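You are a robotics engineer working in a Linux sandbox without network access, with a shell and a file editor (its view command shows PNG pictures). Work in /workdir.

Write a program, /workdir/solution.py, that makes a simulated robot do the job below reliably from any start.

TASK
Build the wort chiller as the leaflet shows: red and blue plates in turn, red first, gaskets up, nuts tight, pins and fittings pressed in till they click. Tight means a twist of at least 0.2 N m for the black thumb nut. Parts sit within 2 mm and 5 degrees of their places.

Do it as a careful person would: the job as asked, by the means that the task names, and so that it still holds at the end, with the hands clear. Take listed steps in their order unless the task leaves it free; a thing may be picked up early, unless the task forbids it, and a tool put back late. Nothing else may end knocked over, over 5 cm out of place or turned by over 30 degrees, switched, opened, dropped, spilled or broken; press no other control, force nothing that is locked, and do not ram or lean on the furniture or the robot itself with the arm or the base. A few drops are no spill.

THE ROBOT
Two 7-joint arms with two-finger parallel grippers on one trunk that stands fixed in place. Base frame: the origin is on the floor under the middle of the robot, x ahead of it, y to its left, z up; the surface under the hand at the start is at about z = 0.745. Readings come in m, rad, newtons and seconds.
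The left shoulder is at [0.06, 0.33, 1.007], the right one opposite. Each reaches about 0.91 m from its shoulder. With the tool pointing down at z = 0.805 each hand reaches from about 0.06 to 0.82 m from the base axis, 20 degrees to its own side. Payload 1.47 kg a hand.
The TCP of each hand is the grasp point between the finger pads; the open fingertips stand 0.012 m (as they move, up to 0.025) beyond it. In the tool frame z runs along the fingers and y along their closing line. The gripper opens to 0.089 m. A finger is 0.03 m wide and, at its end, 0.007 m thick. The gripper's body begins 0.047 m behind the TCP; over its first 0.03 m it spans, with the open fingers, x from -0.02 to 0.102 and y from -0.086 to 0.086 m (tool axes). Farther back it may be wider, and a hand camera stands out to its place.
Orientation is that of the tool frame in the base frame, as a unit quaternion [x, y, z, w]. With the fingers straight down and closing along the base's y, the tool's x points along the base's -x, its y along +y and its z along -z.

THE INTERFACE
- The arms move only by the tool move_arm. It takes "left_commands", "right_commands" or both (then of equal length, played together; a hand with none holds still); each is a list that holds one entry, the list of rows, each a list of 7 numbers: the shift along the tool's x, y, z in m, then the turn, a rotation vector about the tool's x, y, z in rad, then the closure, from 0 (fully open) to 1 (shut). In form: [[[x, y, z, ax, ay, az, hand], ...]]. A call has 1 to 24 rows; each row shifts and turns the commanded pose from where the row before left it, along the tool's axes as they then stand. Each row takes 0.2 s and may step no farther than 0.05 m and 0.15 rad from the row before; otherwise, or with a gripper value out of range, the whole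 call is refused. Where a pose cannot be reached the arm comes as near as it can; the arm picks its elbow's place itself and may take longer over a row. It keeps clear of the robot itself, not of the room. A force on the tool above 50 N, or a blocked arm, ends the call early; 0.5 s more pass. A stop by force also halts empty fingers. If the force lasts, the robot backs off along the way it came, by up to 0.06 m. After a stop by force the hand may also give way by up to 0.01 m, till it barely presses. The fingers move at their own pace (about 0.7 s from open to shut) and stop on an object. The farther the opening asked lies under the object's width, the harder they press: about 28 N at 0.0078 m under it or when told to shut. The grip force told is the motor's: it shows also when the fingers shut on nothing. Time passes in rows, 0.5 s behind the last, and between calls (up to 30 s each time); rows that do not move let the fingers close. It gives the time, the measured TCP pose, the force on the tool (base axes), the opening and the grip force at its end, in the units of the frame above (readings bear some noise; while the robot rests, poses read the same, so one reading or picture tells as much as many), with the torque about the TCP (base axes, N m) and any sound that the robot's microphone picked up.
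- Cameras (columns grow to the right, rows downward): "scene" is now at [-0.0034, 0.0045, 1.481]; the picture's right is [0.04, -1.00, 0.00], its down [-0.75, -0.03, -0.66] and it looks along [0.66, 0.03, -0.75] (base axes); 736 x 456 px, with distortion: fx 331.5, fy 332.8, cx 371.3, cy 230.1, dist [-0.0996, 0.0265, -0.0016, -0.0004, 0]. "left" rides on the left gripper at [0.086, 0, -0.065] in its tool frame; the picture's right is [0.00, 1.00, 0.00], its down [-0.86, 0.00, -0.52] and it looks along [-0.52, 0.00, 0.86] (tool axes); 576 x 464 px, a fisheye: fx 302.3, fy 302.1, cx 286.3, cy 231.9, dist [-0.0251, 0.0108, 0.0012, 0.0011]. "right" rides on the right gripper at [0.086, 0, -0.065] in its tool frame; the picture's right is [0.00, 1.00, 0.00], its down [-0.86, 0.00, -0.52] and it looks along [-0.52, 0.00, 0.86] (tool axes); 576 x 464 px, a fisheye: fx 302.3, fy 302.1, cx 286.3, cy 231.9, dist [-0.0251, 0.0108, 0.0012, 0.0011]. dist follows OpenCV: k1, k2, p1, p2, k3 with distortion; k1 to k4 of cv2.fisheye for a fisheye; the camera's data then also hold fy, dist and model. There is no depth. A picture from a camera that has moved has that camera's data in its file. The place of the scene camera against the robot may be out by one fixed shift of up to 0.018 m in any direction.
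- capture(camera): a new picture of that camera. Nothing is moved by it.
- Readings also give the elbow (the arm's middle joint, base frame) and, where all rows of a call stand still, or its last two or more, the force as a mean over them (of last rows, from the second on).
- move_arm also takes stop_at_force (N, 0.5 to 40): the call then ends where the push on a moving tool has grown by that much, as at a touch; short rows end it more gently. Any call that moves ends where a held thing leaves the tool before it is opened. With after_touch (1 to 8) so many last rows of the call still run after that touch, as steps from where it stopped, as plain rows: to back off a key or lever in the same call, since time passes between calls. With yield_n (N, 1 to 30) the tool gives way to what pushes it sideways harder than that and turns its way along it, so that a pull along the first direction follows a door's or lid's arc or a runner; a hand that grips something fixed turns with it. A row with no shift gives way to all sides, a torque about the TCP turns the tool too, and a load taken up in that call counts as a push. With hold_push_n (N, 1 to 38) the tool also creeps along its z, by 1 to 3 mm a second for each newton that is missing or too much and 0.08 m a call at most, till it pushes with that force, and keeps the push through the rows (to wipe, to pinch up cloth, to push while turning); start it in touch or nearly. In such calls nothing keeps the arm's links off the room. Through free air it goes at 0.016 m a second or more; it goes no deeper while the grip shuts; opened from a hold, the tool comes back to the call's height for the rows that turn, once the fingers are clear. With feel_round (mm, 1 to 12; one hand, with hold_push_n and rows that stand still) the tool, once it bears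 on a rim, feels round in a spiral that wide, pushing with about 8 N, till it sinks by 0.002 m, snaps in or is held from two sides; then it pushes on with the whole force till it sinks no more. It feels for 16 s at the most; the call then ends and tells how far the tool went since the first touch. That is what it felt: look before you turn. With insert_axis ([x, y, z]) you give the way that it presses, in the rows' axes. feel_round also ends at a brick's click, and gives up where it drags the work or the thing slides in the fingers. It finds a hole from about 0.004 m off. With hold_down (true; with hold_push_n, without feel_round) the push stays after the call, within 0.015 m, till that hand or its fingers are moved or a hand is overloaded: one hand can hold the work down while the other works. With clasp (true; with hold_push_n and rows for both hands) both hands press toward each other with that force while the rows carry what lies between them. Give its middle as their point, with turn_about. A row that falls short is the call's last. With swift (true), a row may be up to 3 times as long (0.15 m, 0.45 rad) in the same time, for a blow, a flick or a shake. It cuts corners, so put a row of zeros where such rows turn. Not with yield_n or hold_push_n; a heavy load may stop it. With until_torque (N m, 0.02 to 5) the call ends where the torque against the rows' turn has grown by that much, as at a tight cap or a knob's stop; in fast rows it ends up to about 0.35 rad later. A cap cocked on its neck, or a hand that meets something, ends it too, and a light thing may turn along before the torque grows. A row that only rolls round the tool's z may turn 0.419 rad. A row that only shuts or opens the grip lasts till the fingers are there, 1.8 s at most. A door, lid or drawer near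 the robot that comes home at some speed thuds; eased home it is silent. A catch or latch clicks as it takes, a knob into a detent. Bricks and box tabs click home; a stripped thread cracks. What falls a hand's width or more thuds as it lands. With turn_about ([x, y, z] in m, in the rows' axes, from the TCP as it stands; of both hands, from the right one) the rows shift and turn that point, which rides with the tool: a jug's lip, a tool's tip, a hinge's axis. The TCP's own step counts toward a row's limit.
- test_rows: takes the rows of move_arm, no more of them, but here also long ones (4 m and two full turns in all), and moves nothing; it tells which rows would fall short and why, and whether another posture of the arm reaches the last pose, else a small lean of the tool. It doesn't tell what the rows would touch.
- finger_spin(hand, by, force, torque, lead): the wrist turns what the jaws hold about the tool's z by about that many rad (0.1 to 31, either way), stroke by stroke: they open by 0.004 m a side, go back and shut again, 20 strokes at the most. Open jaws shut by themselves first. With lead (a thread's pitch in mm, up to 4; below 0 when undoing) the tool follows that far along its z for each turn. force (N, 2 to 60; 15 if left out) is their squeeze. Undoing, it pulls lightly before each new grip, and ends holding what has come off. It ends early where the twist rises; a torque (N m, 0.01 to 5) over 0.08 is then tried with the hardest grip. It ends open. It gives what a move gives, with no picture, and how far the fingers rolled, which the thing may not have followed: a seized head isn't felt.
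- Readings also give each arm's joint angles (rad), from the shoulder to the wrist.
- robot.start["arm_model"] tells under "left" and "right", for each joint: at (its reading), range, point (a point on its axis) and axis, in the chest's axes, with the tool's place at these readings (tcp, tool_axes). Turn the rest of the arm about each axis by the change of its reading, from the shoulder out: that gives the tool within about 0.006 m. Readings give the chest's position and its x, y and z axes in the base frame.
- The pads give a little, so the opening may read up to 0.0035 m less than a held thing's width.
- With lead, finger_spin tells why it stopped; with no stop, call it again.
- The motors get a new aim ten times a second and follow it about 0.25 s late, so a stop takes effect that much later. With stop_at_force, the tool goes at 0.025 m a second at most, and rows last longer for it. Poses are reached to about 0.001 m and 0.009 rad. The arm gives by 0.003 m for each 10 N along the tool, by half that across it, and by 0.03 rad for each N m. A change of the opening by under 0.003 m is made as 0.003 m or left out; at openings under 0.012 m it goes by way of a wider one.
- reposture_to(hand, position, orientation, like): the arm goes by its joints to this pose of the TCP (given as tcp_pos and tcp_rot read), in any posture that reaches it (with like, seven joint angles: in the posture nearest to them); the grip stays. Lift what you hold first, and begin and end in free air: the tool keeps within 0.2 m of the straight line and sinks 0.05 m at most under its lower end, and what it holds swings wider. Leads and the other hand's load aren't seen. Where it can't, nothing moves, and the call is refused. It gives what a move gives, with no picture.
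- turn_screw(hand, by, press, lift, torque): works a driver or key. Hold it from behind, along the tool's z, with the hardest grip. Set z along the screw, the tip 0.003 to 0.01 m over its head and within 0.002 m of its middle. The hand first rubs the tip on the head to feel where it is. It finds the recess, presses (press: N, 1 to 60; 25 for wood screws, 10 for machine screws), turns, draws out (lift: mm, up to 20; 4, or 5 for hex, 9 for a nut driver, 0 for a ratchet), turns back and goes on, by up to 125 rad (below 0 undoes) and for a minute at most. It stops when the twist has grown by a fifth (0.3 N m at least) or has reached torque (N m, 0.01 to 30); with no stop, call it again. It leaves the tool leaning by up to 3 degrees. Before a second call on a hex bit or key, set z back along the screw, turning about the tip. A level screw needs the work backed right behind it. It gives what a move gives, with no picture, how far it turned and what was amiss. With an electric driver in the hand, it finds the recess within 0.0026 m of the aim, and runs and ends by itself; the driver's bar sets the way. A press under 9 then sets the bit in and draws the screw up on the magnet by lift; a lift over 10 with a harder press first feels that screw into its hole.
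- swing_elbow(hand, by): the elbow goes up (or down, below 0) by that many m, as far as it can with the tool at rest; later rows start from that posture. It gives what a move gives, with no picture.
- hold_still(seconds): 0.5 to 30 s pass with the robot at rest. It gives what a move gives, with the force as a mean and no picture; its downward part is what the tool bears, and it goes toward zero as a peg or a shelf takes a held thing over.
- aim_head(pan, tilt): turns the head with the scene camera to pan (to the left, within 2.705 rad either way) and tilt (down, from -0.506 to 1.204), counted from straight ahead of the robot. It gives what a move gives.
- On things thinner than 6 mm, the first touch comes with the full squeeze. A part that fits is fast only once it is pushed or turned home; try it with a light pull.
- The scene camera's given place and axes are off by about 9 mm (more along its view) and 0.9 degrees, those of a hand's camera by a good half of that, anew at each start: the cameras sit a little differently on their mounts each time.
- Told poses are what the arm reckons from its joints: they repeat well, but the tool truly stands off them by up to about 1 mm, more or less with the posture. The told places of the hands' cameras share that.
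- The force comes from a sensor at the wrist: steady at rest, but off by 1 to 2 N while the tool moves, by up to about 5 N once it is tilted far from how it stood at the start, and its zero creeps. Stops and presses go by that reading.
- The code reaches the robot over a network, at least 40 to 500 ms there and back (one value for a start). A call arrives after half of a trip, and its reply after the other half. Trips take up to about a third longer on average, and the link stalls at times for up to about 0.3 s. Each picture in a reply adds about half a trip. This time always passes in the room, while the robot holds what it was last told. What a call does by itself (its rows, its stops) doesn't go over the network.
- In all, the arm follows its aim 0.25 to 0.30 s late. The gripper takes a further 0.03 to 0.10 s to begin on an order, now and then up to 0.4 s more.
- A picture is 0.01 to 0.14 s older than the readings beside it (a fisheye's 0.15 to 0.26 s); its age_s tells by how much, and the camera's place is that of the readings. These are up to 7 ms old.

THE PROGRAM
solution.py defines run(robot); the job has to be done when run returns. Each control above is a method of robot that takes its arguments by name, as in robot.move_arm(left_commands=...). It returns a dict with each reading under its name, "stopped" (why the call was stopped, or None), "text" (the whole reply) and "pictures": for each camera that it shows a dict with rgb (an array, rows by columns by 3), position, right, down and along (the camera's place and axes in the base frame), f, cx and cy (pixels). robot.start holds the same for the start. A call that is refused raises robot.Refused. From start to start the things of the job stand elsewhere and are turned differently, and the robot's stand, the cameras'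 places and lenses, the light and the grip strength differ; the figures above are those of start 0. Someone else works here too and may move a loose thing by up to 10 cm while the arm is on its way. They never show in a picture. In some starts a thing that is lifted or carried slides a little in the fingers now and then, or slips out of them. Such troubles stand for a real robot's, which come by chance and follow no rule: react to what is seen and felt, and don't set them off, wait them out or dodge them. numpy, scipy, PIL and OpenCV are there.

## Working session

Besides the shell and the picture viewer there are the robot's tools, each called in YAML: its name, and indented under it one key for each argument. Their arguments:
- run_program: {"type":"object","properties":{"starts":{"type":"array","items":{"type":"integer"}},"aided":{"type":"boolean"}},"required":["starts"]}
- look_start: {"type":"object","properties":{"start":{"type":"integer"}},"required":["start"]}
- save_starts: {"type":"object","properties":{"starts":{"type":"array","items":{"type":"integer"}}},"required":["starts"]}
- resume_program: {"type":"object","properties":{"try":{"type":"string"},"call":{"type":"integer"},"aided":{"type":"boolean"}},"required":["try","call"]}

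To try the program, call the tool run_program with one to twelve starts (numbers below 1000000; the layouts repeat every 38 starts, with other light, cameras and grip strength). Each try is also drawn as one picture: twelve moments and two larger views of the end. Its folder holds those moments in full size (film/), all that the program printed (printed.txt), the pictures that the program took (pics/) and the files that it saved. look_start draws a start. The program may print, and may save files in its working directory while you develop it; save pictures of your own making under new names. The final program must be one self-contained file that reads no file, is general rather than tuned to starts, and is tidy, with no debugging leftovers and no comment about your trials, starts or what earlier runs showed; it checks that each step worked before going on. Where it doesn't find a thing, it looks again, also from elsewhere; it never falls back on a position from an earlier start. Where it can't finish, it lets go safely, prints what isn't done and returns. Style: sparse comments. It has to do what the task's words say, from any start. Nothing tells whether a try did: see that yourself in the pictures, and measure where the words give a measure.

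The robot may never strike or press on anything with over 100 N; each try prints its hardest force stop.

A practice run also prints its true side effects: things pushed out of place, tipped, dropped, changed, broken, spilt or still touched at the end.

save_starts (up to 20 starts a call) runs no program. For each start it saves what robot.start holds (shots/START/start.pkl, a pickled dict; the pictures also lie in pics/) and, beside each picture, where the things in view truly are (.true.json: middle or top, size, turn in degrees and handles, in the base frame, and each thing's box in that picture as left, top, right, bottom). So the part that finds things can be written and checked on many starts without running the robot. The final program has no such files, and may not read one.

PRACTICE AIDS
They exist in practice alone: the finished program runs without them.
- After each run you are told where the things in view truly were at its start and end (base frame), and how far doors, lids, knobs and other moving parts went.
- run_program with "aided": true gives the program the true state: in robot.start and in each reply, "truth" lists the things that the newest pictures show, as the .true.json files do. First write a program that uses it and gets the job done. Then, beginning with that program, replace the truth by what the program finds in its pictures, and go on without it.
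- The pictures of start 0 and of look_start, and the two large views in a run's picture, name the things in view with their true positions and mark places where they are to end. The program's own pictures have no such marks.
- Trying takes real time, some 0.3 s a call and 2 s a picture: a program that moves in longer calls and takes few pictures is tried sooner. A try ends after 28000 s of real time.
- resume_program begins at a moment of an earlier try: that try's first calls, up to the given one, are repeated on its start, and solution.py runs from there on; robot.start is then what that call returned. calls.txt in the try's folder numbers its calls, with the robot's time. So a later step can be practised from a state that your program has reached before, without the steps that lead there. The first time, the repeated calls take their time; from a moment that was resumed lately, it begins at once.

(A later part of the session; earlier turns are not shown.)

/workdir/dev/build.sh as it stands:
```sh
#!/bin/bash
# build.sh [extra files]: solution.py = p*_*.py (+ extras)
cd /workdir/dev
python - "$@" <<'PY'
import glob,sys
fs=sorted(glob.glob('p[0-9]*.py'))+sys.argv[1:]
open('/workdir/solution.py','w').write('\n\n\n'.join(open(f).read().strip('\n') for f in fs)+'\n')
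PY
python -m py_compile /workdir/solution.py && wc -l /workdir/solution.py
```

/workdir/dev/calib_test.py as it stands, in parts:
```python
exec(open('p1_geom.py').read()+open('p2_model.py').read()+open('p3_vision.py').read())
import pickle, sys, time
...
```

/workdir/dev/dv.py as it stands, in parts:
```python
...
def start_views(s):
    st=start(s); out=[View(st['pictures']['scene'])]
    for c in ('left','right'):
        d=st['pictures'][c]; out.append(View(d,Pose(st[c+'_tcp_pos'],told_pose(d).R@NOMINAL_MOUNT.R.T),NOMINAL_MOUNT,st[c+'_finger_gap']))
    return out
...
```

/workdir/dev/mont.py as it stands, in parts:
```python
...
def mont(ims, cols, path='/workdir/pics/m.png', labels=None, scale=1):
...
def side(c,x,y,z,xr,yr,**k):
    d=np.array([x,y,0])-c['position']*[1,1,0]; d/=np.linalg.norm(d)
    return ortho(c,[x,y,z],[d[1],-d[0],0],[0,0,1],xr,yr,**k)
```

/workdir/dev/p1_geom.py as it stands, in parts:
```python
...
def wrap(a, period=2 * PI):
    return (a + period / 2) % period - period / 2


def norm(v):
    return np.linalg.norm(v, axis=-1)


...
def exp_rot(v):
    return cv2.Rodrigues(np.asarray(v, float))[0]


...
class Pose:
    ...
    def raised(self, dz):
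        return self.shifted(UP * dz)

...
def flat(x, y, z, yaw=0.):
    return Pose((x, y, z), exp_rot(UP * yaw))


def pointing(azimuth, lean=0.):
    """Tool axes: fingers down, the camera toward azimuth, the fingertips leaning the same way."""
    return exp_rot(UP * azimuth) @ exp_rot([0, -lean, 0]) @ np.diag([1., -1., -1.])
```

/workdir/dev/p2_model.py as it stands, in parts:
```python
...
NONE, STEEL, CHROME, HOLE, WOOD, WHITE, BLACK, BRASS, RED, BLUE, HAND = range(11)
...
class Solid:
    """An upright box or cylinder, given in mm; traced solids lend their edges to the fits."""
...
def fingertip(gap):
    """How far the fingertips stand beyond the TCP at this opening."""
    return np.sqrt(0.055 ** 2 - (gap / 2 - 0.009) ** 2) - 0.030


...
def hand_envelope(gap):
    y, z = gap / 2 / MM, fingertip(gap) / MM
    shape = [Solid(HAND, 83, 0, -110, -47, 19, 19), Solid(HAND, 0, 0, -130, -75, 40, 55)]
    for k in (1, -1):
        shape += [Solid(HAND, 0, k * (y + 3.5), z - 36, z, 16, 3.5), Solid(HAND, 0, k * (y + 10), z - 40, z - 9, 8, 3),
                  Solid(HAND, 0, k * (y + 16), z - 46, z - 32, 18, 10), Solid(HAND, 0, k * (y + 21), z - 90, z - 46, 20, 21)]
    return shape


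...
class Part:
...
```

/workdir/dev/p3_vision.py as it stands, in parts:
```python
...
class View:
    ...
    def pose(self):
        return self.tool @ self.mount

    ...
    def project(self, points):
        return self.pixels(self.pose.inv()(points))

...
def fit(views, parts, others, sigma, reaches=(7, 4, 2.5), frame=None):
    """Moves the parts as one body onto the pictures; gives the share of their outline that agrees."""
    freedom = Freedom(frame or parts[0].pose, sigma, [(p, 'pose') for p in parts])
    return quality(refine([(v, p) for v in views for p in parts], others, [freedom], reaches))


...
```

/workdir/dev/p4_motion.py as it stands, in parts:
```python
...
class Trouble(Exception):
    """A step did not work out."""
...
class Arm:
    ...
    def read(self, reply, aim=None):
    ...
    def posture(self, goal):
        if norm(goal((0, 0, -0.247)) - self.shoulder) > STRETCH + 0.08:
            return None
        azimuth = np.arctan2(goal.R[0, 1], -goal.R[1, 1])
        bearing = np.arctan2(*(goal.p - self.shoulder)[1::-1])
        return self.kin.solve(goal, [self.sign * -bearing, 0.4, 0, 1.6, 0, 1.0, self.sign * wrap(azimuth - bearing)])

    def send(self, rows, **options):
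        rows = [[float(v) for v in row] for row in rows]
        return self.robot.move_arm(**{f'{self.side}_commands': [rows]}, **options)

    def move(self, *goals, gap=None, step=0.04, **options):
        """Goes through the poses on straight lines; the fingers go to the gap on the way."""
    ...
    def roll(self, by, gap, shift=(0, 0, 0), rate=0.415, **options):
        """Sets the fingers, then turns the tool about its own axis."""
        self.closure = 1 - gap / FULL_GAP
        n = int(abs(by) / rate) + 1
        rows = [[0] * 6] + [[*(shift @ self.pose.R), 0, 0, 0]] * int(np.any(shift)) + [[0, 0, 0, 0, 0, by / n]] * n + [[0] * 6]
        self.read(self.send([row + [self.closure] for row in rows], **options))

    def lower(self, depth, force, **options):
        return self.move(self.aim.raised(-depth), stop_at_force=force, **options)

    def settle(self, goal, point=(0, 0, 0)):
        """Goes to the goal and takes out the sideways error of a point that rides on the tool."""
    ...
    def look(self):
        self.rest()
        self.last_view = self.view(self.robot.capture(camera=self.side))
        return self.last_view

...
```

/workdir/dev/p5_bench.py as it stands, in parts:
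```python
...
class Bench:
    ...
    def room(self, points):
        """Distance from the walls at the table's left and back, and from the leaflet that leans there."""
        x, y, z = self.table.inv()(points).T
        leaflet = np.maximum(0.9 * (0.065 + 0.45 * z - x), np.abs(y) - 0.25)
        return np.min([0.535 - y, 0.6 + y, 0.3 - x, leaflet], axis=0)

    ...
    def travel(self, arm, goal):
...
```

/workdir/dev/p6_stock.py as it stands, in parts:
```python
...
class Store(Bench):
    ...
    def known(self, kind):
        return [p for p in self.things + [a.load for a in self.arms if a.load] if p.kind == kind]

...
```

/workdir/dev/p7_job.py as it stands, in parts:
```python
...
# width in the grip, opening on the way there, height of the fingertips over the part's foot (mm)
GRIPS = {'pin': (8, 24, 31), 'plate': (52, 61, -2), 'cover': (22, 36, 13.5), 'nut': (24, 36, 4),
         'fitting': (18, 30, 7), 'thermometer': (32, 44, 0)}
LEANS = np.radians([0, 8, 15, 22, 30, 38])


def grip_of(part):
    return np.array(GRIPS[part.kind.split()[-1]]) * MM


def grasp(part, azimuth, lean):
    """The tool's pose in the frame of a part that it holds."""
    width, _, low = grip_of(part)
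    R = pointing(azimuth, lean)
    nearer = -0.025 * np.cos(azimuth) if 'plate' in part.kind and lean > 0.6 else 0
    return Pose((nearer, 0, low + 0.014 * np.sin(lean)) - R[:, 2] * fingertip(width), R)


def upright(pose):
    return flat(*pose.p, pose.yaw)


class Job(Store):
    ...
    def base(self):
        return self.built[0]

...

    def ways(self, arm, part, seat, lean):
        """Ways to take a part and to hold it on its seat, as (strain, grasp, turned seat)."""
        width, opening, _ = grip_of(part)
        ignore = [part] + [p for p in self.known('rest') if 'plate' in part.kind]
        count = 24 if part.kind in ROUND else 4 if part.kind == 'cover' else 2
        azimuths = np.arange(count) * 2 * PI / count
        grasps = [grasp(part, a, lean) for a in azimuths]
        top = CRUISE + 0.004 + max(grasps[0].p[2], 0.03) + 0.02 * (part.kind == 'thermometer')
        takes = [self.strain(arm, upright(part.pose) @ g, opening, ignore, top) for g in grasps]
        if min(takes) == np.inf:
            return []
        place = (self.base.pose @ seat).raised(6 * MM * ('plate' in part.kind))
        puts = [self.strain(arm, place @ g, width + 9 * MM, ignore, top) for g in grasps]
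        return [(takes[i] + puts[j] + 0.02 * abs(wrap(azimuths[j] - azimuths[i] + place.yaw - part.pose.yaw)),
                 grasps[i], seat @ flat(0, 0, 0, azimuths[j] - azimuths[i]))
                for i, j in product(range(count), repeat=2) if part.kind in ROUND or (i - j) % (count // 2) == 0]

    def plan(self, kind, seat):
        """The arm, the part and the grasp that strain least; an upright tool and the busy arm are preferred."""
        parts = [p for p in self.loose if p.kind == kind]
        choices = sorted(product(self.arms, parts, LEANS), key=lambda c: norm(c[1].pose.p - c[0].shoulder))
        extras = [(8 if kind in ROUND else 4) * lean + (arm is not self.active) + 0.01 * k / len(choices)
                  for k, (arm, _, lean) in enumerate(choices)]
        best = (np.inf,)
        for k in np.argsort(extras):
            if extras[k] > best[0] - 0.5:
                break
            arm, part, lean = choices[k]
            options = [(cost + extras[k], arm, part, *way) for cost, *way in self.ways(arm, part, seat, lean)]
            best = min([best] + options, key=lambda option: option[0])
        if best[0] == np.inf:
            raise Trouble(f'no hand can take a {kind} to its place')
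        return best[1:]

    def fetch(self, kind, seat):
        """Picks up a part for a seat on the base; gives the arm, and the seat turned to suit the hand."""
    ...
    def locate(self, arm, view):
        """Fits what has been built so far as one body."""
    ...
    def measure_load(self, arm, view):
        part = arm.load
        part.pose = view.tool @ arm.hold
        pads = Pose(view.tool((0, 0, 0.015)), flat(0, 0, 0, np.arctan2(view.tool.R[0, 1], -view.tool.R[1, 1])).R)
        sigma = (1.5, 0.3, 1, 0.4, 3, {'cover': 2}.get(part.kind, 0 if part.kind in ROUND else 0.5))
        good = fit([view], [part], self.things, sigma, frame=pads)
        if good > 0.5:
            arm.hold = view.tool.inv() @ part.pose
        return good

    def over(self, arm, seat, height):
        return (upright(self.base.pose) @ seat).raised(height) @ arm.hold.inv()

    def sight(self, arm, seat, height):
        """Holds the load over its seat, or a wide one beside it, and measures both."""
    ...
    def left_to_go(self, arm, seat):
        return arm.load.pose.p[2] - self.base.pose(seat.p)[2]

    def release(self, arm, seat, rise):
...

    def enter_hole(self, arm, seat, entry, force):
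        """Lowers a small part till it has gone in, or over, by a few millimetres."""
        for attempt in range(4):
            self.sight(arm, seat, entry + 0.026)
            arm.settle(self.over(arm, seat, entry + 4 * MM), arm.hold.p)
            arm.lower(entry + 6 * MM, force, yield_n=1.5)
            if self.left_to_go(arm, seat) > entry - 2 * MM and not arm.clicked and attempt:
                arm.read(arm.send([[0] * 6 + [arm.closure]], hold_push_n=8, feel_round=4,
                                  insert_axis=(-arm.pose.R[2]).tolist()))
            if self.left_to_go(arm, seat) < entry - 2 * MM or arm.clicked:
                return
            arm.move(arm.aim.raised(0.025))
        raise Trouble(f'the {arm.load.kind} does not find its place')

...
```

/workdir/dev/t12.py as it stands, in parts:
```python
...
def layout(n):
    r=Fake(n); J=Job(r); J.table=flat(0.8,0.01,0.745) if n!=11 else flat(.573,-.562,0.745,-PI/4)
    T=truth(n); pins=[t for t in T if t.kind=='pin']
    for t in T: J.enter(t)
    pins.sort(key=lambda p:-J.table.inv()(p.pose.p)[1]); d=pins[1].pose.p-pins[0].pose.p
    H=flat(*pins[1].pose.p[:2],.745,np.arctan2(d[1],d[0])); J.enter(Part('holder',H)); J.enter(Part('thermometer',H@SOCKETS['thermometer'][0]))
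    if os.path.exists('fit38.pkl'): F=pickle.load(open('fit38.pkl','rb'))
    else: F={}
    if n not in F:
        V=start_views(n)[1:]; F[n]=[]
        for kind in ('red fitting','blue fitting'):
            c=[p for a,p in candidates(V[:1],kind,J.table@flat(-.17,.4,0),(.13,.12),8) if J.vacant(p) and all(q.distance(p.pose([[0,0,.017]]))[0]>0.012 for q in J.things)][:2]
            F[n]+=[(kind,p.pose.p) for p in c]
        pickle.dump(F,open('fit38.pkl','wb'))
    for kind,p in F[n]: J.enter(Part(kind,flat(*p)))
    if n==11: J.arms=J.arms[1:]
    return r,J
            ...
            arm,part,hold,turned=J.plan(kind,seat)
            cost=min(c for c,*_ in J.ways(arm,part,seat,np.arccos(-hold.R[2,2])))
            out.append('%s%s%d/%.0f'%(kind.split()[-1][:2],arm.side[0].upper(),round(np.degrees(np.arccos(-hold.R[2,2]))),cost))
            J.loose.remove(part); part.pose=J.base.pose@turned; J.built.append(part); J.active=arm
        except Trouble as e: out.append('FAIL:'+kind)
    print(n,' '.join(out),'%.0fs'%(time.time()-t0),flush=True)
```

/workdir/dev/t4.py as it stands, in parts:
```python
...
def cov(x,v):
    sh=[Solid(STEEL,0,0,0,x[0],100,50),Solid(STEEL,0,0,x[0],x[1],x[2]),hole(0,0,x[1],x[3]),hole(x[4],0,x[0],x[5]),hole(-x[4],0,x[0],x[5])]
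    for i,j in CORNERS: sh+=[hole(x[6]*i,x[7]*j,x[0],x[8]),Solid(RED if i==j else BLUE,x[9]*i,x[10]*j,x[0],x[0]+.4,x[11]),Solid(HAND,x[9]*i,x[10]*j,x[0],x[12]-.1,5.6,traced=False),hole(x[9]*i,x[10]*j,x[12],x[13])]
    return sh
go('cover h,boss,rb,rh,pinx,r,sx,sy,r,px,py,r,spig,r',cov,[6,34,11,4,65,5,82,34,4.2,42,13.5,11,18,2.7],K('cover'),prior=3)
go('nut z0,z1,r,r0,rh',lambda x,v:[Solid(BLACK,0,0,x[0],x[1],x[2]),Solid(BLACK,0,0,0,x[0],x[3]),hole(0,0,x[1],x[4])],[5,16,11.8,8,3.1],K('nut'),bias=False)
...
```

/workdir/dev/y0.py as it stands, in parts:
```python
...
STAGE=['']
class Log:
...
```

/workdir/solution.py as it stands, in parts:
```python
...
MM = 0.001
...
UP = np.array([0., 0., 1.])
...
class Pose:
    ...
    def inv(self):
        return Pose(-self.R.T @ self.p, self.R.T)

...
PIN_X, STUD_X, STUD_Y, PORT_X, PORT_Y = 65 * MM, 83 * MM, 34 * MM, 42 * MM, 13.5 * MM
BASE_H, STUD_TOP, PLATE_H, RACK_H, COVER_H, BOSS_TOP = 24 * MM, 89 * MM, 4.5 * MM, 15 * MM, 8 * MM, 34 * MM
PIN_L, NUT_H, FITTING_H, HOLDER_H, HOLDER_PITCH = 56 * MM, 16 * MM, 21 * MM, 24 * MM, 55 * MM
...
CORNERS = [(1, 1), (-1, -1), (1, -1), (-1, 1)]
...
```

View /workdir/pics/m.png

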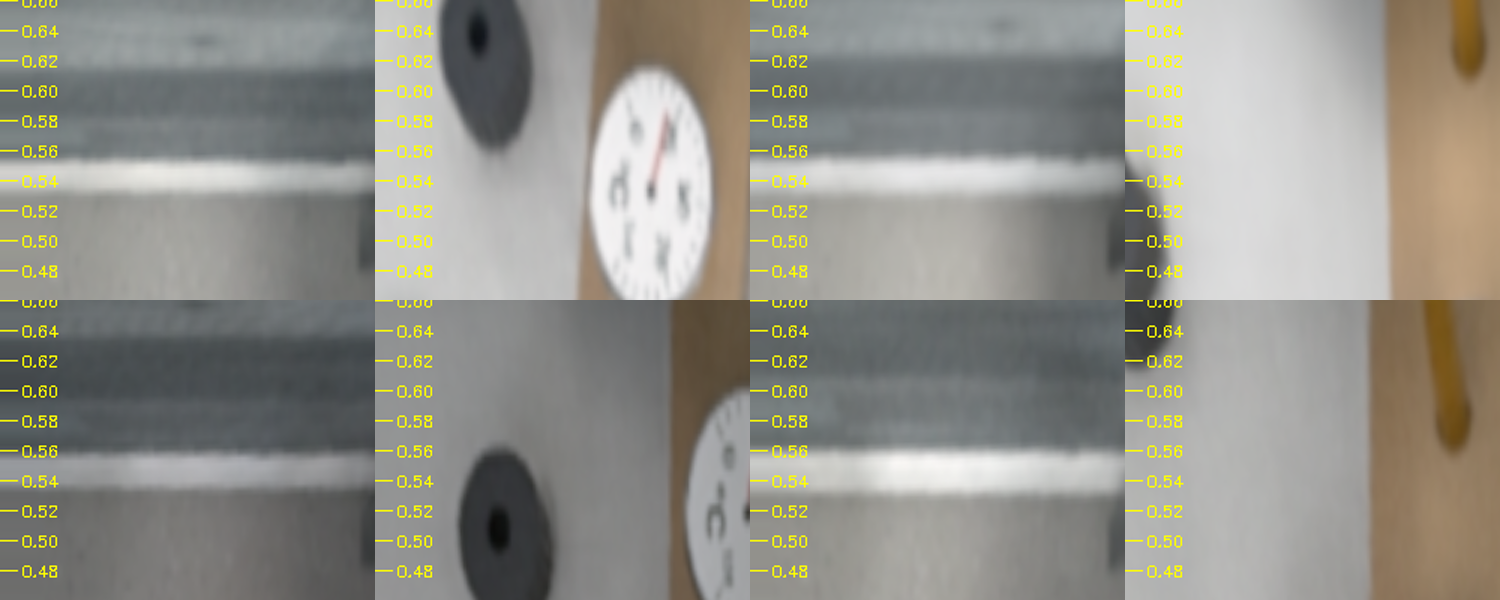

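```bash
cd /workdir/dev; python - <<'EOF'
def sub(f,a,b):
    s=open(f).read(); assert s.count(a)==1,(f,a,s.count(a)); open(f,'w').write(s.replace(a,b))
sub('p5_bench.py','0.535 - y','0.534 - y')
f='p7_job.py'
s=open(f).read()
a=s.index('def grasp('); b=s.index('def upright')
s=s[:a]+'''def grasp(part, azimuth, lean, cant):
    """The tool's pose in the frame of a part that it holds; cant leans it across the jaws, away from a wall."""
    width, _, low = grip_of(part)
    R = pointing(azimuth, lean) @ exp_rot([cant, 0, 0])
    nearer = -0.025 * np.cos(azimuth) if 'plate' in part.kind and lean > 0.6 else 0
    return Pose((nearer, 0, low + 0.014 * np.sin(lean) - abs(cant) * width / 2) - R[:, 2] * fingertip(width), R)


'''+s[b:]
a=s.index('    def enter_hole(')
s=s[:a]+'''    def enter_hole(self, arm, seat, force):
        """Lowers a small part till it has gone in, or over, by a few millimetres."""
        clear, taken = np.array(ENTRIES[arm.load.kind.split()[-1]]) * MM
        for attempt in range(4):
            self.sight(arm, seat, clear + 0.026)
            arm.settle(self.over(arm, seat, clear + 4 * MM), arm.hold.p)
            arm.lower(clear + 6 * MM, force, yield_n=1.5)
            if self.left_to_go(arm, seat) > taken and not arm.clicked and attempt:
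                arm.read(arm.send([[0] * 6 + [arm.closure]], hold_push_n=8, feel_round=4,
                                  insert_axis=(-arm.pose.R[2]).tolist()))
            if self.left_to_go(arm, seat) < taken or arm.clicked:
                return
            arm.move(arm.aim.raised(0.025))
        raise Trouble(f'the {arm.load.kind} does not find its place')

    def press_in(self, kind, seat):
        arm, seat = self.fetch(kind, seat)
        arm.clicked = False
        self.enter_hole(arm, seat, 10)
        if not arm.clicked:
            arm.lower(self.left_to_go(arm, seat) + 0.018, 20)
        grip = arm.hold.inv()
        part = self.release(arm, seat, 0.05)
        view = arm.look()
        good = fit([view], [part], self.things, (1, 1, 3, 0.5, 0.5, 0))
        for force in (22, 30, 38):
            if not arm.clicked:
                self.push(arm, part, grip.R, force)
        if not arm.clicked:
            raise Trouble(f'the {kind} has not clicked')

    def push(self, arm, part, R, force):
        """Presses on a part's top with the shut fingers."""
        top = max(s.centre[2] + s.half[2] for s in part.shape)
        lean = np.arccos(min(-R[2, 2], 1))
        touch = upright(part.pose) @ Pose(UP * (top + 5 * MM * np.sin(lean)) - R[:, 2] * fingertip(0), R)
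        arm.grip(0)
        arm.settle(touch.raised(6 * MM), (0, 0, fingertip(0)))
        arm.lower(0.045, force)
        arm.move(touch.raised(0.02))

    def put_nut(self, corner):
        arm, seat = self.fetch('nut', flat(corner[0] * STUD_X, corner[1] * STUD_Y, STUD_TOP - NUT_H))
        self.enter_hole(arm, seat, 4)
        nut = self.release(arm, seat, 0.045)
        good = fit([arm.look()], [nut], self.things, (0.7, 0.7, 4, 0.5, 0.5, 0))

    def stance(self, foot):
        """An arm, and the lean, with which the wrist can roll round and round over a nut."""
        for lean in np.radians([0, 2, 4, 6, 9]):
            for arm in sorted(self.arms, key=lambda a: norm(a.shoulder - foot) + 0.02 * (a is not self.active)):
                R = pointing(np.arctan2(*(foot - arm.shoulder)[1::-1]), lean)
                q = arm.posture(Pose(foot + UP * 0.1 - R[:, 2] * fingertip(0.024), R))
                if q is not None:
                    return arm, R, lean
        raise Trouble('a nut is out of reach')

    def tighten(self, corner):
        stud = flat(corner[0] * STUD_X, corner[1] * STUD_Y, STACK_TOP + COVER_H)
        nut = min(self.known('nut'), key=lambda p: norm(p.pose.p - self.base.pose(stud.p)))
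        arm, R, lean = self.stance(self.base.pose(stud.p))
        place = lambda: Pose(self.base.pose(stud.p) + UP * (4.5 * MM + 0.024 * lean) - R[:, 2] * fingertip(0.024)
                             + R[:, 0] * 7 * MM * lean, R)
        self.travel(arm, place().raised(0.045))
        arm.grip(NUT_GAP)
        self.locate(arm, arm.look())
        arm.settle(place().raised(0.022), (0, 0, 0.012))
        if not arm.move(place(), stop_at_force=5):
            raise Trouble('the fingers do not go round a nut')
        self.screw(arm, place())
        arm.grip(NUT_GAP)
        arm.aim = arm.pose
        arm.move(arm.aim.raised(0.045))
        good = fit([arm.look()], [nut], self.things, (0.7, 0.7, 4, 0.5, 0.5, 0))

    def screw(self, arm, place):
        for _ in range(12):
            error = place.p - arm.pose.p
            arm.roll(arm.sign * arm.q[6] - ROLL, NUT_GAP, error * (norm(error) > 0.8 * MM))
            arm.roll(2 * ROLL, 0, until_torque=0.15)
            if arm.stopped:
                break

    def steps(self):
        yield 'finding the parts', self.survey
        for k in (1, -1):
            yield 'a guide pin', partial(self.press_in, 'pin', flat(k * PIN_X, 0, 12 * MM))
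        for level in range(8):
            yield f'plate {level + 1}', partial(self.stack, ('red plate', 'blue plate')[level % 2], level)
        yield 'the cover', partial(self.stack, 'cover', 8)
        for corner in CORNERS:
            yield 'putting on a nut', partial(self.put_nut, corner)
        for corner in CORNERS:
            yield 'tightening a nut', partial(self.tighten, corner)
        for i, j in CORNERS:
            kind = 'red fitting' if i == j else 'blue fitting'
            yield f'a {kind}', partial(self.press_in, kind, flat(i * PORT_X, j * PORT_Y, STACK_TOP + COVER_H))
        yield 'the thermometer', partial(self.press_in, 'thermometer', flat(0, 0, STACK_TOP + BOSS_TOP + 2 * MM))
'''
open(f,'w').write(s)
sub(f,'LEANS = np.radians([0, 8, 15, 22, 30, 38])\n','''# heights over the seat at which a part is still clear, and at which it has surely been taken (mm)
ENTRIES = {'pin': (12, 9), 'nut': (16, 14), 'fitting': (13, 9.5), 'thermometer': (26, 15)}
LEANS = np.radians([0, 8, 15, 22, 30, 38])
STACK_TOP, NUT_GAP, ROLL = BASE_H + 8 * PLATE_H, 0.033, 2.85
''')
sub(f,'def ways(self, arm, part, seat, lean):','def ways(self, arm, part, seat, lean, cant):')
sub(f,'grasp(part, a, lean) for','grasp(part, a, lean, cant) for')
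sub(f,'''        choices = sorted(product(self.arms, parts, LEANS), key=lambda c: norm(c[1].pose.p - c[0].shoulder))
        extras = [(8 if kind in ROUND else 4) * lean + (arm is not self.active) + 0.01 * k / len(choices)
                  for k, (arm, _, lean) in enumerate(choices)]''','''        choices = list(product(self.arms, parts, LEANS, (0, 0.08, -0.08) if 'plate' in kind else (0,)))
        extras = [(8 if kind in ROUND else 4) * lean + 25 * abs(cant) + (arm is not self.active)
                  + 0.1 * norm(part.pose.p - arm.shoulder) for arm, part, lean, cant in choices]''')
sub(f,'arm, part, lean = choices[k]','arm, part, lean, cant = choices[k]')
sub(f,'self.ways(arm, part, seat, lean)]','self.ways(arm, part, seat, lean, cant)]')
sub(f,'''sigma = (1.5, 0.3, 1, 0.4, 3, {'cover': 2}.get(part.kind, 0 if part.kind in ROUND else 0.5))''','''cant = np.degrees(abs(arm.hold.R[1, 2]))
        sigma = (1.5, 0.3, 1, 0.4 + cant, 3, {'cover': 2}.get(part.kind, 0 if part.kind in ROUND else 0.5))''')
s=open('t12.py').read()
s=s.replace("cost=min(c for c,*_ in J.ways(arm,part,seat,np.arccos(-hold.R[2,2])))","cant=np.arcsin(-hold.R[2,1]); lean=np.arcsin(hold.R[2,0]); cost=min([c for k in (cant,-cant) for c,*_ in J.ways(arm,part,seat,lean,k)]+[99])")
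s=s.replace("round(np.degrees(np.arccos(-hold.R[2,2]))),cost))","round(np.degrees(lean)),cost)+'*'*int(abs(cant)>.01))")
s=s.replace("    print(n,' '.join(out)","    for i,j in CORNERS:\n        a,R,l=J.stance(J.base.pose((i*STUD_X,j*STUD_Y,.068))); out.append('T%s%.0f'%(a.side[0].upper(),np.degrees(l))); J.active=a\n    print(n,' '.join(out)")
open('t12.py','w').write(s)
EOF
python t12.py 0,1,2,3,4,5,6,7,8,9,10,11,12,13,14,15,16,17,18 > /tmp/a.txt & python t12.py 19,20,21,22,23,24,25,26,27,28,29,30,31,32,33,34,35,36,37 > /tmp/b.txt; wait; cat /tmp/a.txt /tmp/b.txt | sed 's/\/0//g'
```

```text
0 piL15/1 piL0 plL8/1 plL8 plL8 plL8/1 plR0/1 plR0/1 plR0/1 plL8/2 coR8 nuR8 nuL0 nuL8/1 nuL0 fiL8/2 fiL0/1 fiL8/1 fiL0/1 thL0/2 TR6 TL0 TR0 TL0 10s
1 piL8 piL0 plL8/1 plL8 plL8 plL8/1 plR0 plR0 plR0 plR0 coR8 nuR8 nuL0 nuL0/1 nuL0 fiL8/1 fiL0/1 fiL0/2 fiL0/1 thL0/1 TR0 TL0 TR0 TL0 10s
2 piL8 piL0 plL8/1 plL8 plL8 plL8 plR0 plR0 plR0 plR0 coR8/1 nuR0 nuL0 nuL0/1 nuL0 fiL8/1 fiL0/1 fiL0/1 fiL0/1 thL0/1 TR0 TL0 TR0 TL0 10s
3 piL0 piL0/1 plL8/1 plL8 plL8 plR0 plR0 plR0/1 plR0/1 plL15 coR8 nuR0 nuL0 nuL0 nuL8/1 fiL0/1 fiL0/1 fiL0/1 fiL0/2 thL0/1 TR0 TL0 TR0 TL9 9s
4 piL8/2 piL0 plL8/1 plL8 plL8 plR0 plR0 plR0 plR0 plL8/3* coR8 nuR0 nuL0 nuL8 nuL0 fiL8/1 fiL0/1 fiL8/1 fiL0/1 thL0/1 TR0 TL0 TR0 TL0 9s
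5 piL0 piL0 plL0/1 plL8 plL8 plR0 plR0 plR0 plR0 plL8/1 coR15 nuR0/1 nuL0 nuL0 nuL0 fiL0/1 fiL0/2 fiL0/1 fiL0/1 thL0/1 TR0 TL0 TR0 TL0 10s
6 piL0 piL0 plL0/1 plL0 plL8 plL0/1 plR0 plR0 plR0 plR0 coR8 nuR0/1 nuL0 nuL0 nuL0/1 fiL0/1 FAIL:red fitting fiL0/1 fiL0/1 thL0/1 TR0 TL0 TR0 TL0 7s
7 piL0 piL0 plL8/1 plL8 plR0 plR0 plR0 plR0 plL15 plL8/1 coR15 nuR0 nuL0 nuL0 nuL0 fiL0/1 fiL0/1 fiL0/1 fiL0/1 thL0/1 TR0 TL0 TR0 TL0 9s
8 piL0/1 piL0 plL0/1 plL0/1 plL8 plL0/1 plR0/1 plR0/1 plR0/1 plR0/1 coR8 nuR0 nuL0 nuL0 nuL0 fiL0/2 fiL0/1 fiL0/1 fiL0/2 thL0/1 TR0 TL0 TR0 TL0 10s
9 piL8 piL0 plL8/1 plL8 plL8 plL8 plR0 plR0/1 plR0/1 plR0/1 coR8/1 nuR0/1 nuL0 nuL0/1 nuL0 fiL8/1 fiL38/1 fiL0/1 fiL0/1 thL0/1 TR0 TL0 TR0 TL0 9s
10 piL0 piL0 plL8/1 plL8 plL8 plR0 plR0 plR0 plR0 plL15 coR8 nuR0 nuL0 nuL0 nuL8 fiL0/1 fiL0/1 fiL0/1 fiL0/2 thL0/1 TR0 TL0 TR0 TL6 9s
11 piR0 piR0 plR0/1 plR0 plR0 plR0 plR0 plR0 plR15/1 plR38/2 coR0 nuR0 nuR0 nuR0 nuR0 fiR0/1 fiR0/1 fiR0/1 fiR8/2 thR0/1 TR0 TR0 TR0 TR0 10s
12 piL0 piL0 plL8/1 plL8 plR0 plR0 plR0 plR0 plL15 plL8 coR8 nuR8 nuL0 nuL0 nuL0 fiL0/1 fiL0/1 fiL0/1 fiL0/1 thL0/1 TR0 TL0 TR0 TL0 10s
13 piL0 piL0 plL8/1 plL8 plL8 plL8/1 plR0 plR0 plR0 plR0 coR15 nuR0 nuL0 nuL0 nuL0 fiL0/1 fiL0/1 fiL0/1 fiL0/1 thL0/1 TR0 TL0 TR0 TL0 9s
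14 piL8/2 piL0 plL8/1 plL8 plL8/1 plL8/1 plR0/1 plR0/1 plR0/1 plR0/1 coR15 nuR8/1 nuL0 nuL8 nuL0 fiL8/1 fiL0/1 fiL8/1 fiL0/1 thL0/1 TR2 TL0 TR0 TL0 10s
15 piL15/1 piL0 plL0/1 plL0/1 plL8 plL0/1 plR0 plR0 plR0 plR0 coR8 nuR8 nuL0 nuL8 nuL0 fiL0/2 fiL0/1 fiL0/1 fiL0/1 thL0/1 TR4 TL0 TR0 TL0 11s
16 piL0 piL0 plL8/1 plL8 plL8 plR0 plR0 plR0 plR0 plL8/3 coR8/1 nuR8 nuL0 nuL0 nuL0 fiL0/1 fiL0/1 fiL0/1 fiL0/1 thL0/1 TR0 TL0 TR0 TL0 10s
17 piL0 piL0 plL8/1 plL8 plL8 plR0 plR0 plR0 plR0 plL15 coR15 nuL0 nuL0 nuL0 nuL0 fiL0/1 fiL0/2 fiL0/1 fiL0/1 thL0/1 TR0 TL0 TR0 TL0 10s
18 piL15/1 piL0 plL8/1 plL8 plL8 plL8 plR0 plR0 plR0 plR0 coR8/1 nuR15 nuL0 nuL15 nuL0 fiL15/2 fiL0/1 fiL15/2 fiL0/1 thL0/1 TR9 TL0 TR0 TL0 9s
19 piL0 piL0 plL8/1 plL8 plL8/1 plR0 plR0 plR0 plR0 plL8/1 coR15 nuR0 nuL0 nuL0 nuL0 fiL0/1 fiL0/1 fiL0/1 fiL0/1 thL0/1 TR0 TL0 TR0 TL0 10s
20 piL0 piL0 plL0/1 plL0/1 plL8 plL8 plR0 plR0 plR0 plR0 coR8/1 nuL0/1 nuL0 nuL0 nuL15/1 fiL0/1 fiL0/1 fiL0/1 fiL0/1 thL0/1 TR0 TL0 TR0 TL0 11s
21 piL0 piL0 plL8/1 plL8 plL8 plR0 plR0 plR0 plR0 FAIL:blue plate coR22 nuR0/1 nuL0 nuL0 nuL0 fiL0/1 fiL0/1 fiL0/1 fiL0/1 thL0/1 TR0 TL0 TR0 TL0 9s
22 piL0 piL0 plL8/1 plL8 plL8/1 plL8 plR0 plR0 plR0 plR0/1 coR15 nuR0 nuL0 nuL0 nuL0 fiL0/1 fiL0/1 fiL0/1 fiL0/1 thL0/1 TR0 TL0 TR0 TL0 9s
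23 piL8/1 piL0 plL8/1 plL8 plL8 plL8 plR0 plR0 plR0 plR0 coR8/1 nuR8 nuL0 nuL0/1 nuL0 fiL8/1 fiL0/1 fiL0/1 fiL0/1 thL0/1 TR0 TL0 TR0 TL0 9s
24 piL0 piL0 plL8/1 plL0/1 plL8 plL8/1 plR0 plR0 plR0 plR0 coR8 nuR0/1 nuL0 nuL0 nuL0 fiL0/1 fiL0/1 fiL0/1 fiL0/1 thL0/1 TR0 TL0 TR0 TL0 9s
25 piL8/2 piL0 plL8/1 plL8 plL8/1 plL8 plR0/1 plR0/1 plR0/1 plR0/1 coR8 nuR0/1 nuL0 nuL8 nuL0 fiL8/1 fiL0/1 fiL8/1 fiL0/1 thL0/1 TR2 TL0 TR0 TL0 9s
26 piL0/1 piL0 plL0/1 plL0/1 plL8 plL0/1 plR0 plR0 plR0 plR0 coR8 nuR0 nuL0 nuL0 nuL0 fiL0/1 fiL0/1 fiL0/1 fiL0/1 thL0/1 TR0 TL0 TR0 TL0 10s
27 piL8 piL0 plL8/1 plL8 plL8 plR0/1 plR0/1 plR0/1 plR0/1 plL15/3* coR8/1 nuR0/1 nuL0 nuL0/1 nuL0 fiL8/1 fiL0/1 fiL0/1 fiL0/1 thL0/1 TR2 TL0 TR0 TL0 10s
28 piL0 piL0 plL8/1 plL8 plL8/1 plL8 plR0 plR0 plR0 plR0 coR8 nuR0 nuL0 nuL0 nuL0 fiL0/1 fiL0/1 fiL0/1 fiL0/1 thL0/1 TR0 TL0 TR0 TL0 9s
29 piL0 piL0 plL8/1 plL8 plL8/1 plL8 plR0 plR0 plR0 plR0 coR8/1 nuR8 nuL0 nuL0 nuL0 fiL0/1 fiL0/1 fiL0/1 fiL0/1 thL0/1 TR0 TL0 TR0 TL0 10s
30 piL15/1 piL0 plL8/1 plL8 plL8/1 plL8 plR8/1 plR8/1 plR8/1 plR8/1 coR8 nuR8 nuL0 nuL8 nuL0 fiL8/2 fiL0/1 fiL8/1 fiL0/3 thL8 TR4 TL0 TR0 TL0 10s
31 piL0 piL0 plL0/1 plL0/1 plL8 plL0/1 plR0 plR0 plR0 plR0 coR15 nuR0/1 nuL0 nuL0 nuL0/1 fiL0/1 fiL0/1 fiL0/1 fiL0/1 thL0/1 TR0 TL0 TR0 TL0 10s
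32 piL0 piL0 plL8/1 plL8 plR0 plR0 plR0 plR0 plL8/1 plL8 coR15 nuR0/1 nuL0 nuL0 nuL0 fiL0/1 fiL0/1 fiL0/1 fiL0/1 thL0/1 TR0 TL0 TR0 TL0 10s
33 piL8 piL8 plL8/2 plL8/1 plL8/1 plR8 plR8 plR8 plR8 plL15/1 coR15 nuR0 nuL0 nuL0 nuL8/1 fiL8/1 fiL0/1 fiL8/1 fiL8/1 thL8/1 TR0 TL0 TR0 TL9 10s
34 piL8/1 piL0 plL8/1 plL8 plL8 plL8 plR8/1 plR8/1 plR8/1 plR8/1 coR8/1 nuR0/1 nuL0 nuL0/1 nuL0/1 fiL8/1 fiL0/1 fiL8/1 fiL0/2 thL8 TR2 TL0 TR0 TL4 10sTraceback (most recent call last):
  File "/workdir/dev/t12.py", line 23, in <module>
    r,J=layout(n); t0=time.time(); out=[]; J.active=J.arms[0]
        ~~~~~~^^^
  File "/workdir/dev/t12.py", line 10, in layout
    if os.path.exists('fit38.pkl'): F=pickle.load(open('fit38.pkl','rb'))
                                      ~~~~~~~~~~~^^^^^^^^^^^^^^^^^^^^^^^^
EOFError: Ran out of input
```

```bash
cd /workdir/dev; python - <<'EOF'
def sub(f,a,b):
    s=open(f).read(); assert s.count(a)==1,(f,a,s.count(a)); open(f,'w').write(s.replace(a,b))
sub('p2_model.py','''Solid(HAND, 0, k * (y + 16), z - 46, z - 32, 18, 10), Solid(HAND, 0, k * (y + 21), z - 90, z - 46, 20, 21)]''','''Solid(HAND, 0, k * (y + 16), z - 46, z - 32, 18, 10), Solid(HAND, 0, k * (y + 17), z - 58, z - 46, 20, 17),
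                  Solid(HAND, 0, k * (y + 21), z - 90, z - 58, 20, 21)]''')
sub('p7_job.py','(0, 0.08, -0.08)','(0, 0.1, -0.1)')
sub('p7_job.py',"'plate': (52, 61, -2)","'plate': (52, 59, -2)")
EOF
rm fit38.pkl; python t12.py 21,35,36,37,6,9 | sed 's/\/0//g'; python - <<'EOF'
from t12 import *
ims=[]
for n in (6,9):
    r,J=layout(n); v=start_views(n)[1]; im=v.data['rgb'].copy()
    for p in J.loose:
        if 'fitting' in p.kind: print(n,p.kind,p.pose.p); cv2.circle(im,tuple(v.project(p.pose((0,0,.01))).astype(int).tolist()),9,(0,255,0),1)
    ims.append(im[:260,100:476])
mont(ims,2,scale=2)
EOF
```

```text
21 piL0 piL0 plL8/1 plL8 plL8 plR0 plR0 plR0 plR0 plL8/3* coR22 nuR0/1 nuL0 nuL0 nuL0 fiL0/1 fiL0/1 fiL0/1 fiL0/1 thL0/1 TR0 TL0 TR0 TL0 10s
35 piL0 piL0 plL8/1 plL8 plL8/1 plR0 plR0 plR0 plR0 plL15 coR15 nuR0 nuL0 nuL0 nuL0 fiL0/1 fiL0/1 fiL0/1 fiL0/1 thL0/1 TR0 TL0 TR0 TL0 10s
36 piL15/1 piL0 plL8/1 plL8 plL8 plL8 plR0/1 plR0/1 plR0/1 plR0/1 coR8/1 nuR8/1 nuL0 nuL8/1 nuL0 fiL8/2 fiL0/1 fiL8/1 fiL0/1 thL0/1 TR9 TL0 TR0 TL0 10s
37 piL8 piL0 plL8/1 plL8 plL8 plR0/1 plR0/1 plR0/1 plR0/1 plL30/3 coR8/1 nuR0 nuL0 nuL0 nuL0 fiL8/1 fiL0/1 fiL0/1 fiL0/1 thL0/1 TR0 TL0 TR0 TL0 10s
6 piL0 piL0 plL0/1 plL0 plL8 plL0/1 plR0 plR0 plR0 plR0 coR8 nuR0/1 nuL0 nuL0 nuL0/1 fiL0/1 FAIL:red fitting fiL0/1 fiL0/1 thL0/1 TR0 TL0 TR0 TL0 9s
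9 piL8 piL0 plL8/1 plL8 plL8 plL8 plR0 plR0/1 plR0/1 plR0/1 coR8/1 nuR0/1 nuL0 nuL0/1 nuL0 fiL8/1 fiL38/1 fiL0/1 fiL0/1 thL0/1 TR0 TL0 TR0 TL0 10s
6 red fitting [0.556 0.424 0.745]
6 blue fitting [0.616 0.476 0.745]
6 blue fitting [0.546 0.38  0.745]
9 red fitting [0.642 0.424 0.745]
9 red fitting [0.638 0.498 0.745]
9 blue fitting [0.538 0.442 0.745]
9 blue fitting [0.542 0.392 0.745]
```

View /workdir/pics/m.png

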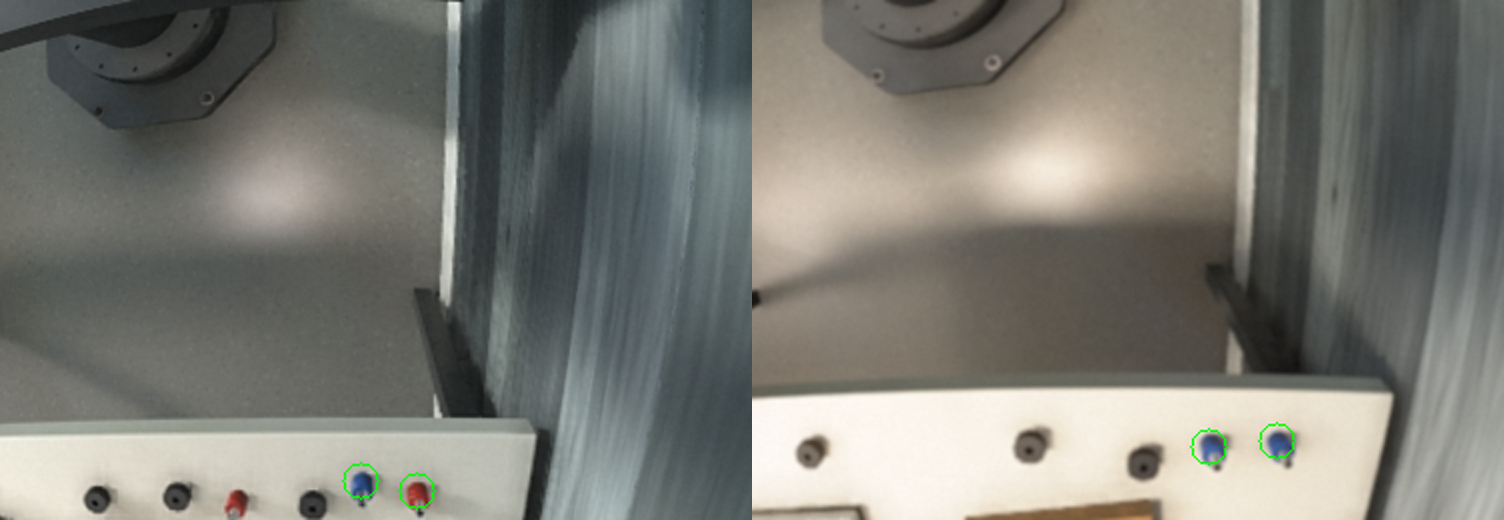

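```bash
cd /workdir/dev; python - <<'EOF'
def sub(f,a,b):
    s=open(f).read(); assert s.count(a)==1,(f,a,s.count(a)); open(f,'w').write(s.replace(a,b))
f='p7_job.py'
sub(f,'np.radians([0, 8, 15, 22, 30, 38])','np.radians([0, 8, -6, 15, -12, 22, 30, 38])')
sub(f,'low + 0.014 * np.sin(lean)','low + 0.014 * np.sin(abs(lean))')
sub(f,'(8 if kind in ROUND else 4) * lean +','(8 if kind in ROUND else 4) * abs(lean) +')
EOF
sed -i 's/J.table@flat(-.17,.4,0),(.13,.12),8/J.table@flat(-.17,.35,0),(.13,.17),12/' t12.py; rm fit38.pkl
python t12.py 6,9,0,37 | sed 's/\/0//g'
cat > y2.py <<'EOF'
_fit=fit
def fit(views, parts, others, sigma, reaches=(7, 4, 2.5), frame=None):
    a=parts[0].pose; g=_fit(views,parts,others,sigma,reaches,frame); b=parts[0].pose
    if not QUIET[0]: print('   fit %s%s v%s q%.2f p%s d%s dyaw%.1f tilt%.1f'%(parts[0].kind,'+'*(len(parts)>1),[getattr(v,'shot',-1) for v in views],g,b.p,((b.p-a.p)*1e3).round(1),np.degrees(wrap(b.yaw-a.yaw)),np.degrees(b.tilt)))
    return g
QUIET=[False]
def spy(cls,name,after):
    old=getattr(cls,name)
    def f(s,*a,**k):
        r=old(s,*a,**k); after(s,r,*a,**k); return r
    setattr(cls,name,f)
def quiet(cls,name):
    old=getattr(cls,name)
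    def f(s,*a,**k):
        q=QUIET[0]; QUIET[0]=True
        try: return old(s,*a,**k)
        finally: QUIET[0]=q
    setattr(cls,name,f)
quiet(Store,'collect'); quiet(Store,'recheck')
spy(Store,'enter',lambda s,r,p: print('   enter',p.kind,p.pose.p,round(np.degrees(p.pose.yaw))) if STAGE[0]!='0 finding the parts' else 0)
spy(Store,'confirm',lambda s,r,v,p: r or print('   LOST',p.kind,p.pose.p,[x.shot for x in v]))
spy(Job,'plan',lambda s,r,*a: print('   plan',r[0].side,r[1].kind,r[1].pose.p,'lean %.0f cant %.0f'%(np.degrees(np.arcsin(np.hypot(*r[2].R[2,:1]))),np.degrees(np.arcsin(r[2].R[2,1])))))
spy(Arm,'lower',lambda s,r,d,f,**k: print('   lower %g: left %s F%s gap %.1f'%(f,'%.1f'%((s.load.pose.p[2]-JOB[0].base.pose.p[2]-SEAT[0])*1e3) if s.load else s.pose.p,s.force,s.gap*1e3)))
spy(Arm,'roll',lambda s,r,by,gap,*a,**k: print('   roll %.2f: q7 %.2f p%s F%s tw %.2f gap %.1f'%(by,s.q[6],s.pose.p,s.force,s.twist,s.gap*1e3)) if gap==0 else 0)
spy(Job,'take',lambda s,r,arm,*a: print('   take',r,'gap %.1f F%s'%(arm.gap*1e3,arm.force)))
spy(Job,'fetch',lambda s,r,kind,seat: SEAT.__setitem__(0,seat.p[2]))
JOB=[None]; SEAT=[0]
def save(job,k):
    d=dict(k=k,table=job.table,loose=job.loose,built=job.built,fixed=job.fixed,active=job.active and job.active.side,arms={a.side:(a.mount,a.closure,a.load,a.hold) for a in job.arms})
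    class P(pickle.Pickler):
        def persistent_id(s,o):
            if isinstance(o,Pose): return ('pose',pickle.dumps((o.p,o.R)))
            if isinstance(o,Part): return ('part',pickle.dumps((o.kind,o.pose.p,o.pose.R)))
    with open('state_%d.pkl'%k,'wb') as f: P(f).dump(d)
def load(job,path):
    class U(pickle.Unpickler):
        def persistent_load(s,i):
            a=pickle.loads(i[1]); return Pose(*a) if i[0]=='pose' else Part(a[0],Pose(*a[1:]))
    d=U(open(path,'rb')).load()
    job.table,job.loose,job.built,job.fixed=d['table'],d['loose'],d['built'],d['fixed']; job.arms=[a for a in job.arms if a.side in d['arms']]
    for a in job.arms: a.mount,a.closure,a.load,a.hold=d['arms'][a.side]
    job.active=next((a for a in job.arms if a.side==d['active']),None)
    return d['k']
EOF
cat > y3.py <<'EOF'
def run(robot):
    robot=Log(robot); job=JOB[0]=Job(robot); steps=list(job.steps())
    for k in range(12):
        name,step=steps[k]; STAGE[0]='%d %s'%(k,name); print('==',STAGE[0],'call',robot.n,'t %.0f'%robot.t,flush=True)
        try: step()
        except Exception: print(traceback.format_exc()[-900:]); break
        save(job,k+1)
    print('end call',robot.n,'t',robot.t)
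EOF
./build.sh y0.py y2.py y3.py
```

```text
6 piL0 piL0 plL0/1 plL0 plL8 plL0/1 plR0 plR0 plR0 plR0 coR8 nuR0/1 nuL0 nuL0 nuL0/1 fiL0/1 fiL0/1 fiL0/1 fiL0/1 thL0/1 TR0 TL0 TR0 TL0 11s
9 piL-6/1 piL0 plL8/1 plL8 plL8 plL8 plR0 plR0/1 plR0/1 plR0/1 coR8/1 nuR0/1 nuL0 nuL0/1 nuL0 fiL8/1 fiL-6/1 fiL0/1 fiL0/1 thL0/1 TR0 TL0 TR0 TL0 12s
0 piL15/1 piL0 plL8/1 plL8 plL8 plL-12 plR0/1 plR0/1 plR0/1 plL8/1 coR8 nuR8 nuR-6 nuL8/1 nuL0 fiL8/2 fiL0/1 fiL8/1 fiL0/1 thL-6/1 TR6 TL0 TR0 TL0 14s
37 piL-6 piL0 plL8/1 plL8 plL8 plR0/1 plR0/1 plR0/1 plR0/1 plL30/3 coR8/1 nuR0 nuL0 nuL0 nuL0 fiL-6/1 fiL0/1 fiL0/1 fiL0/1 thL0/1 TR0 TL0 TR0 TL0 11s
1367 /workdir/solution.py
```

```bash
cd /workdir/dev; sed -i 's/\* abs(lean) + 25 \* abs(cant)/* abs(lean) + (lean < 0) + 25 * abs(cant)/' p7_job.py; ./build.sh y0.py y2.py y3.py
```

```text
1367 /workdir/solution.py
```

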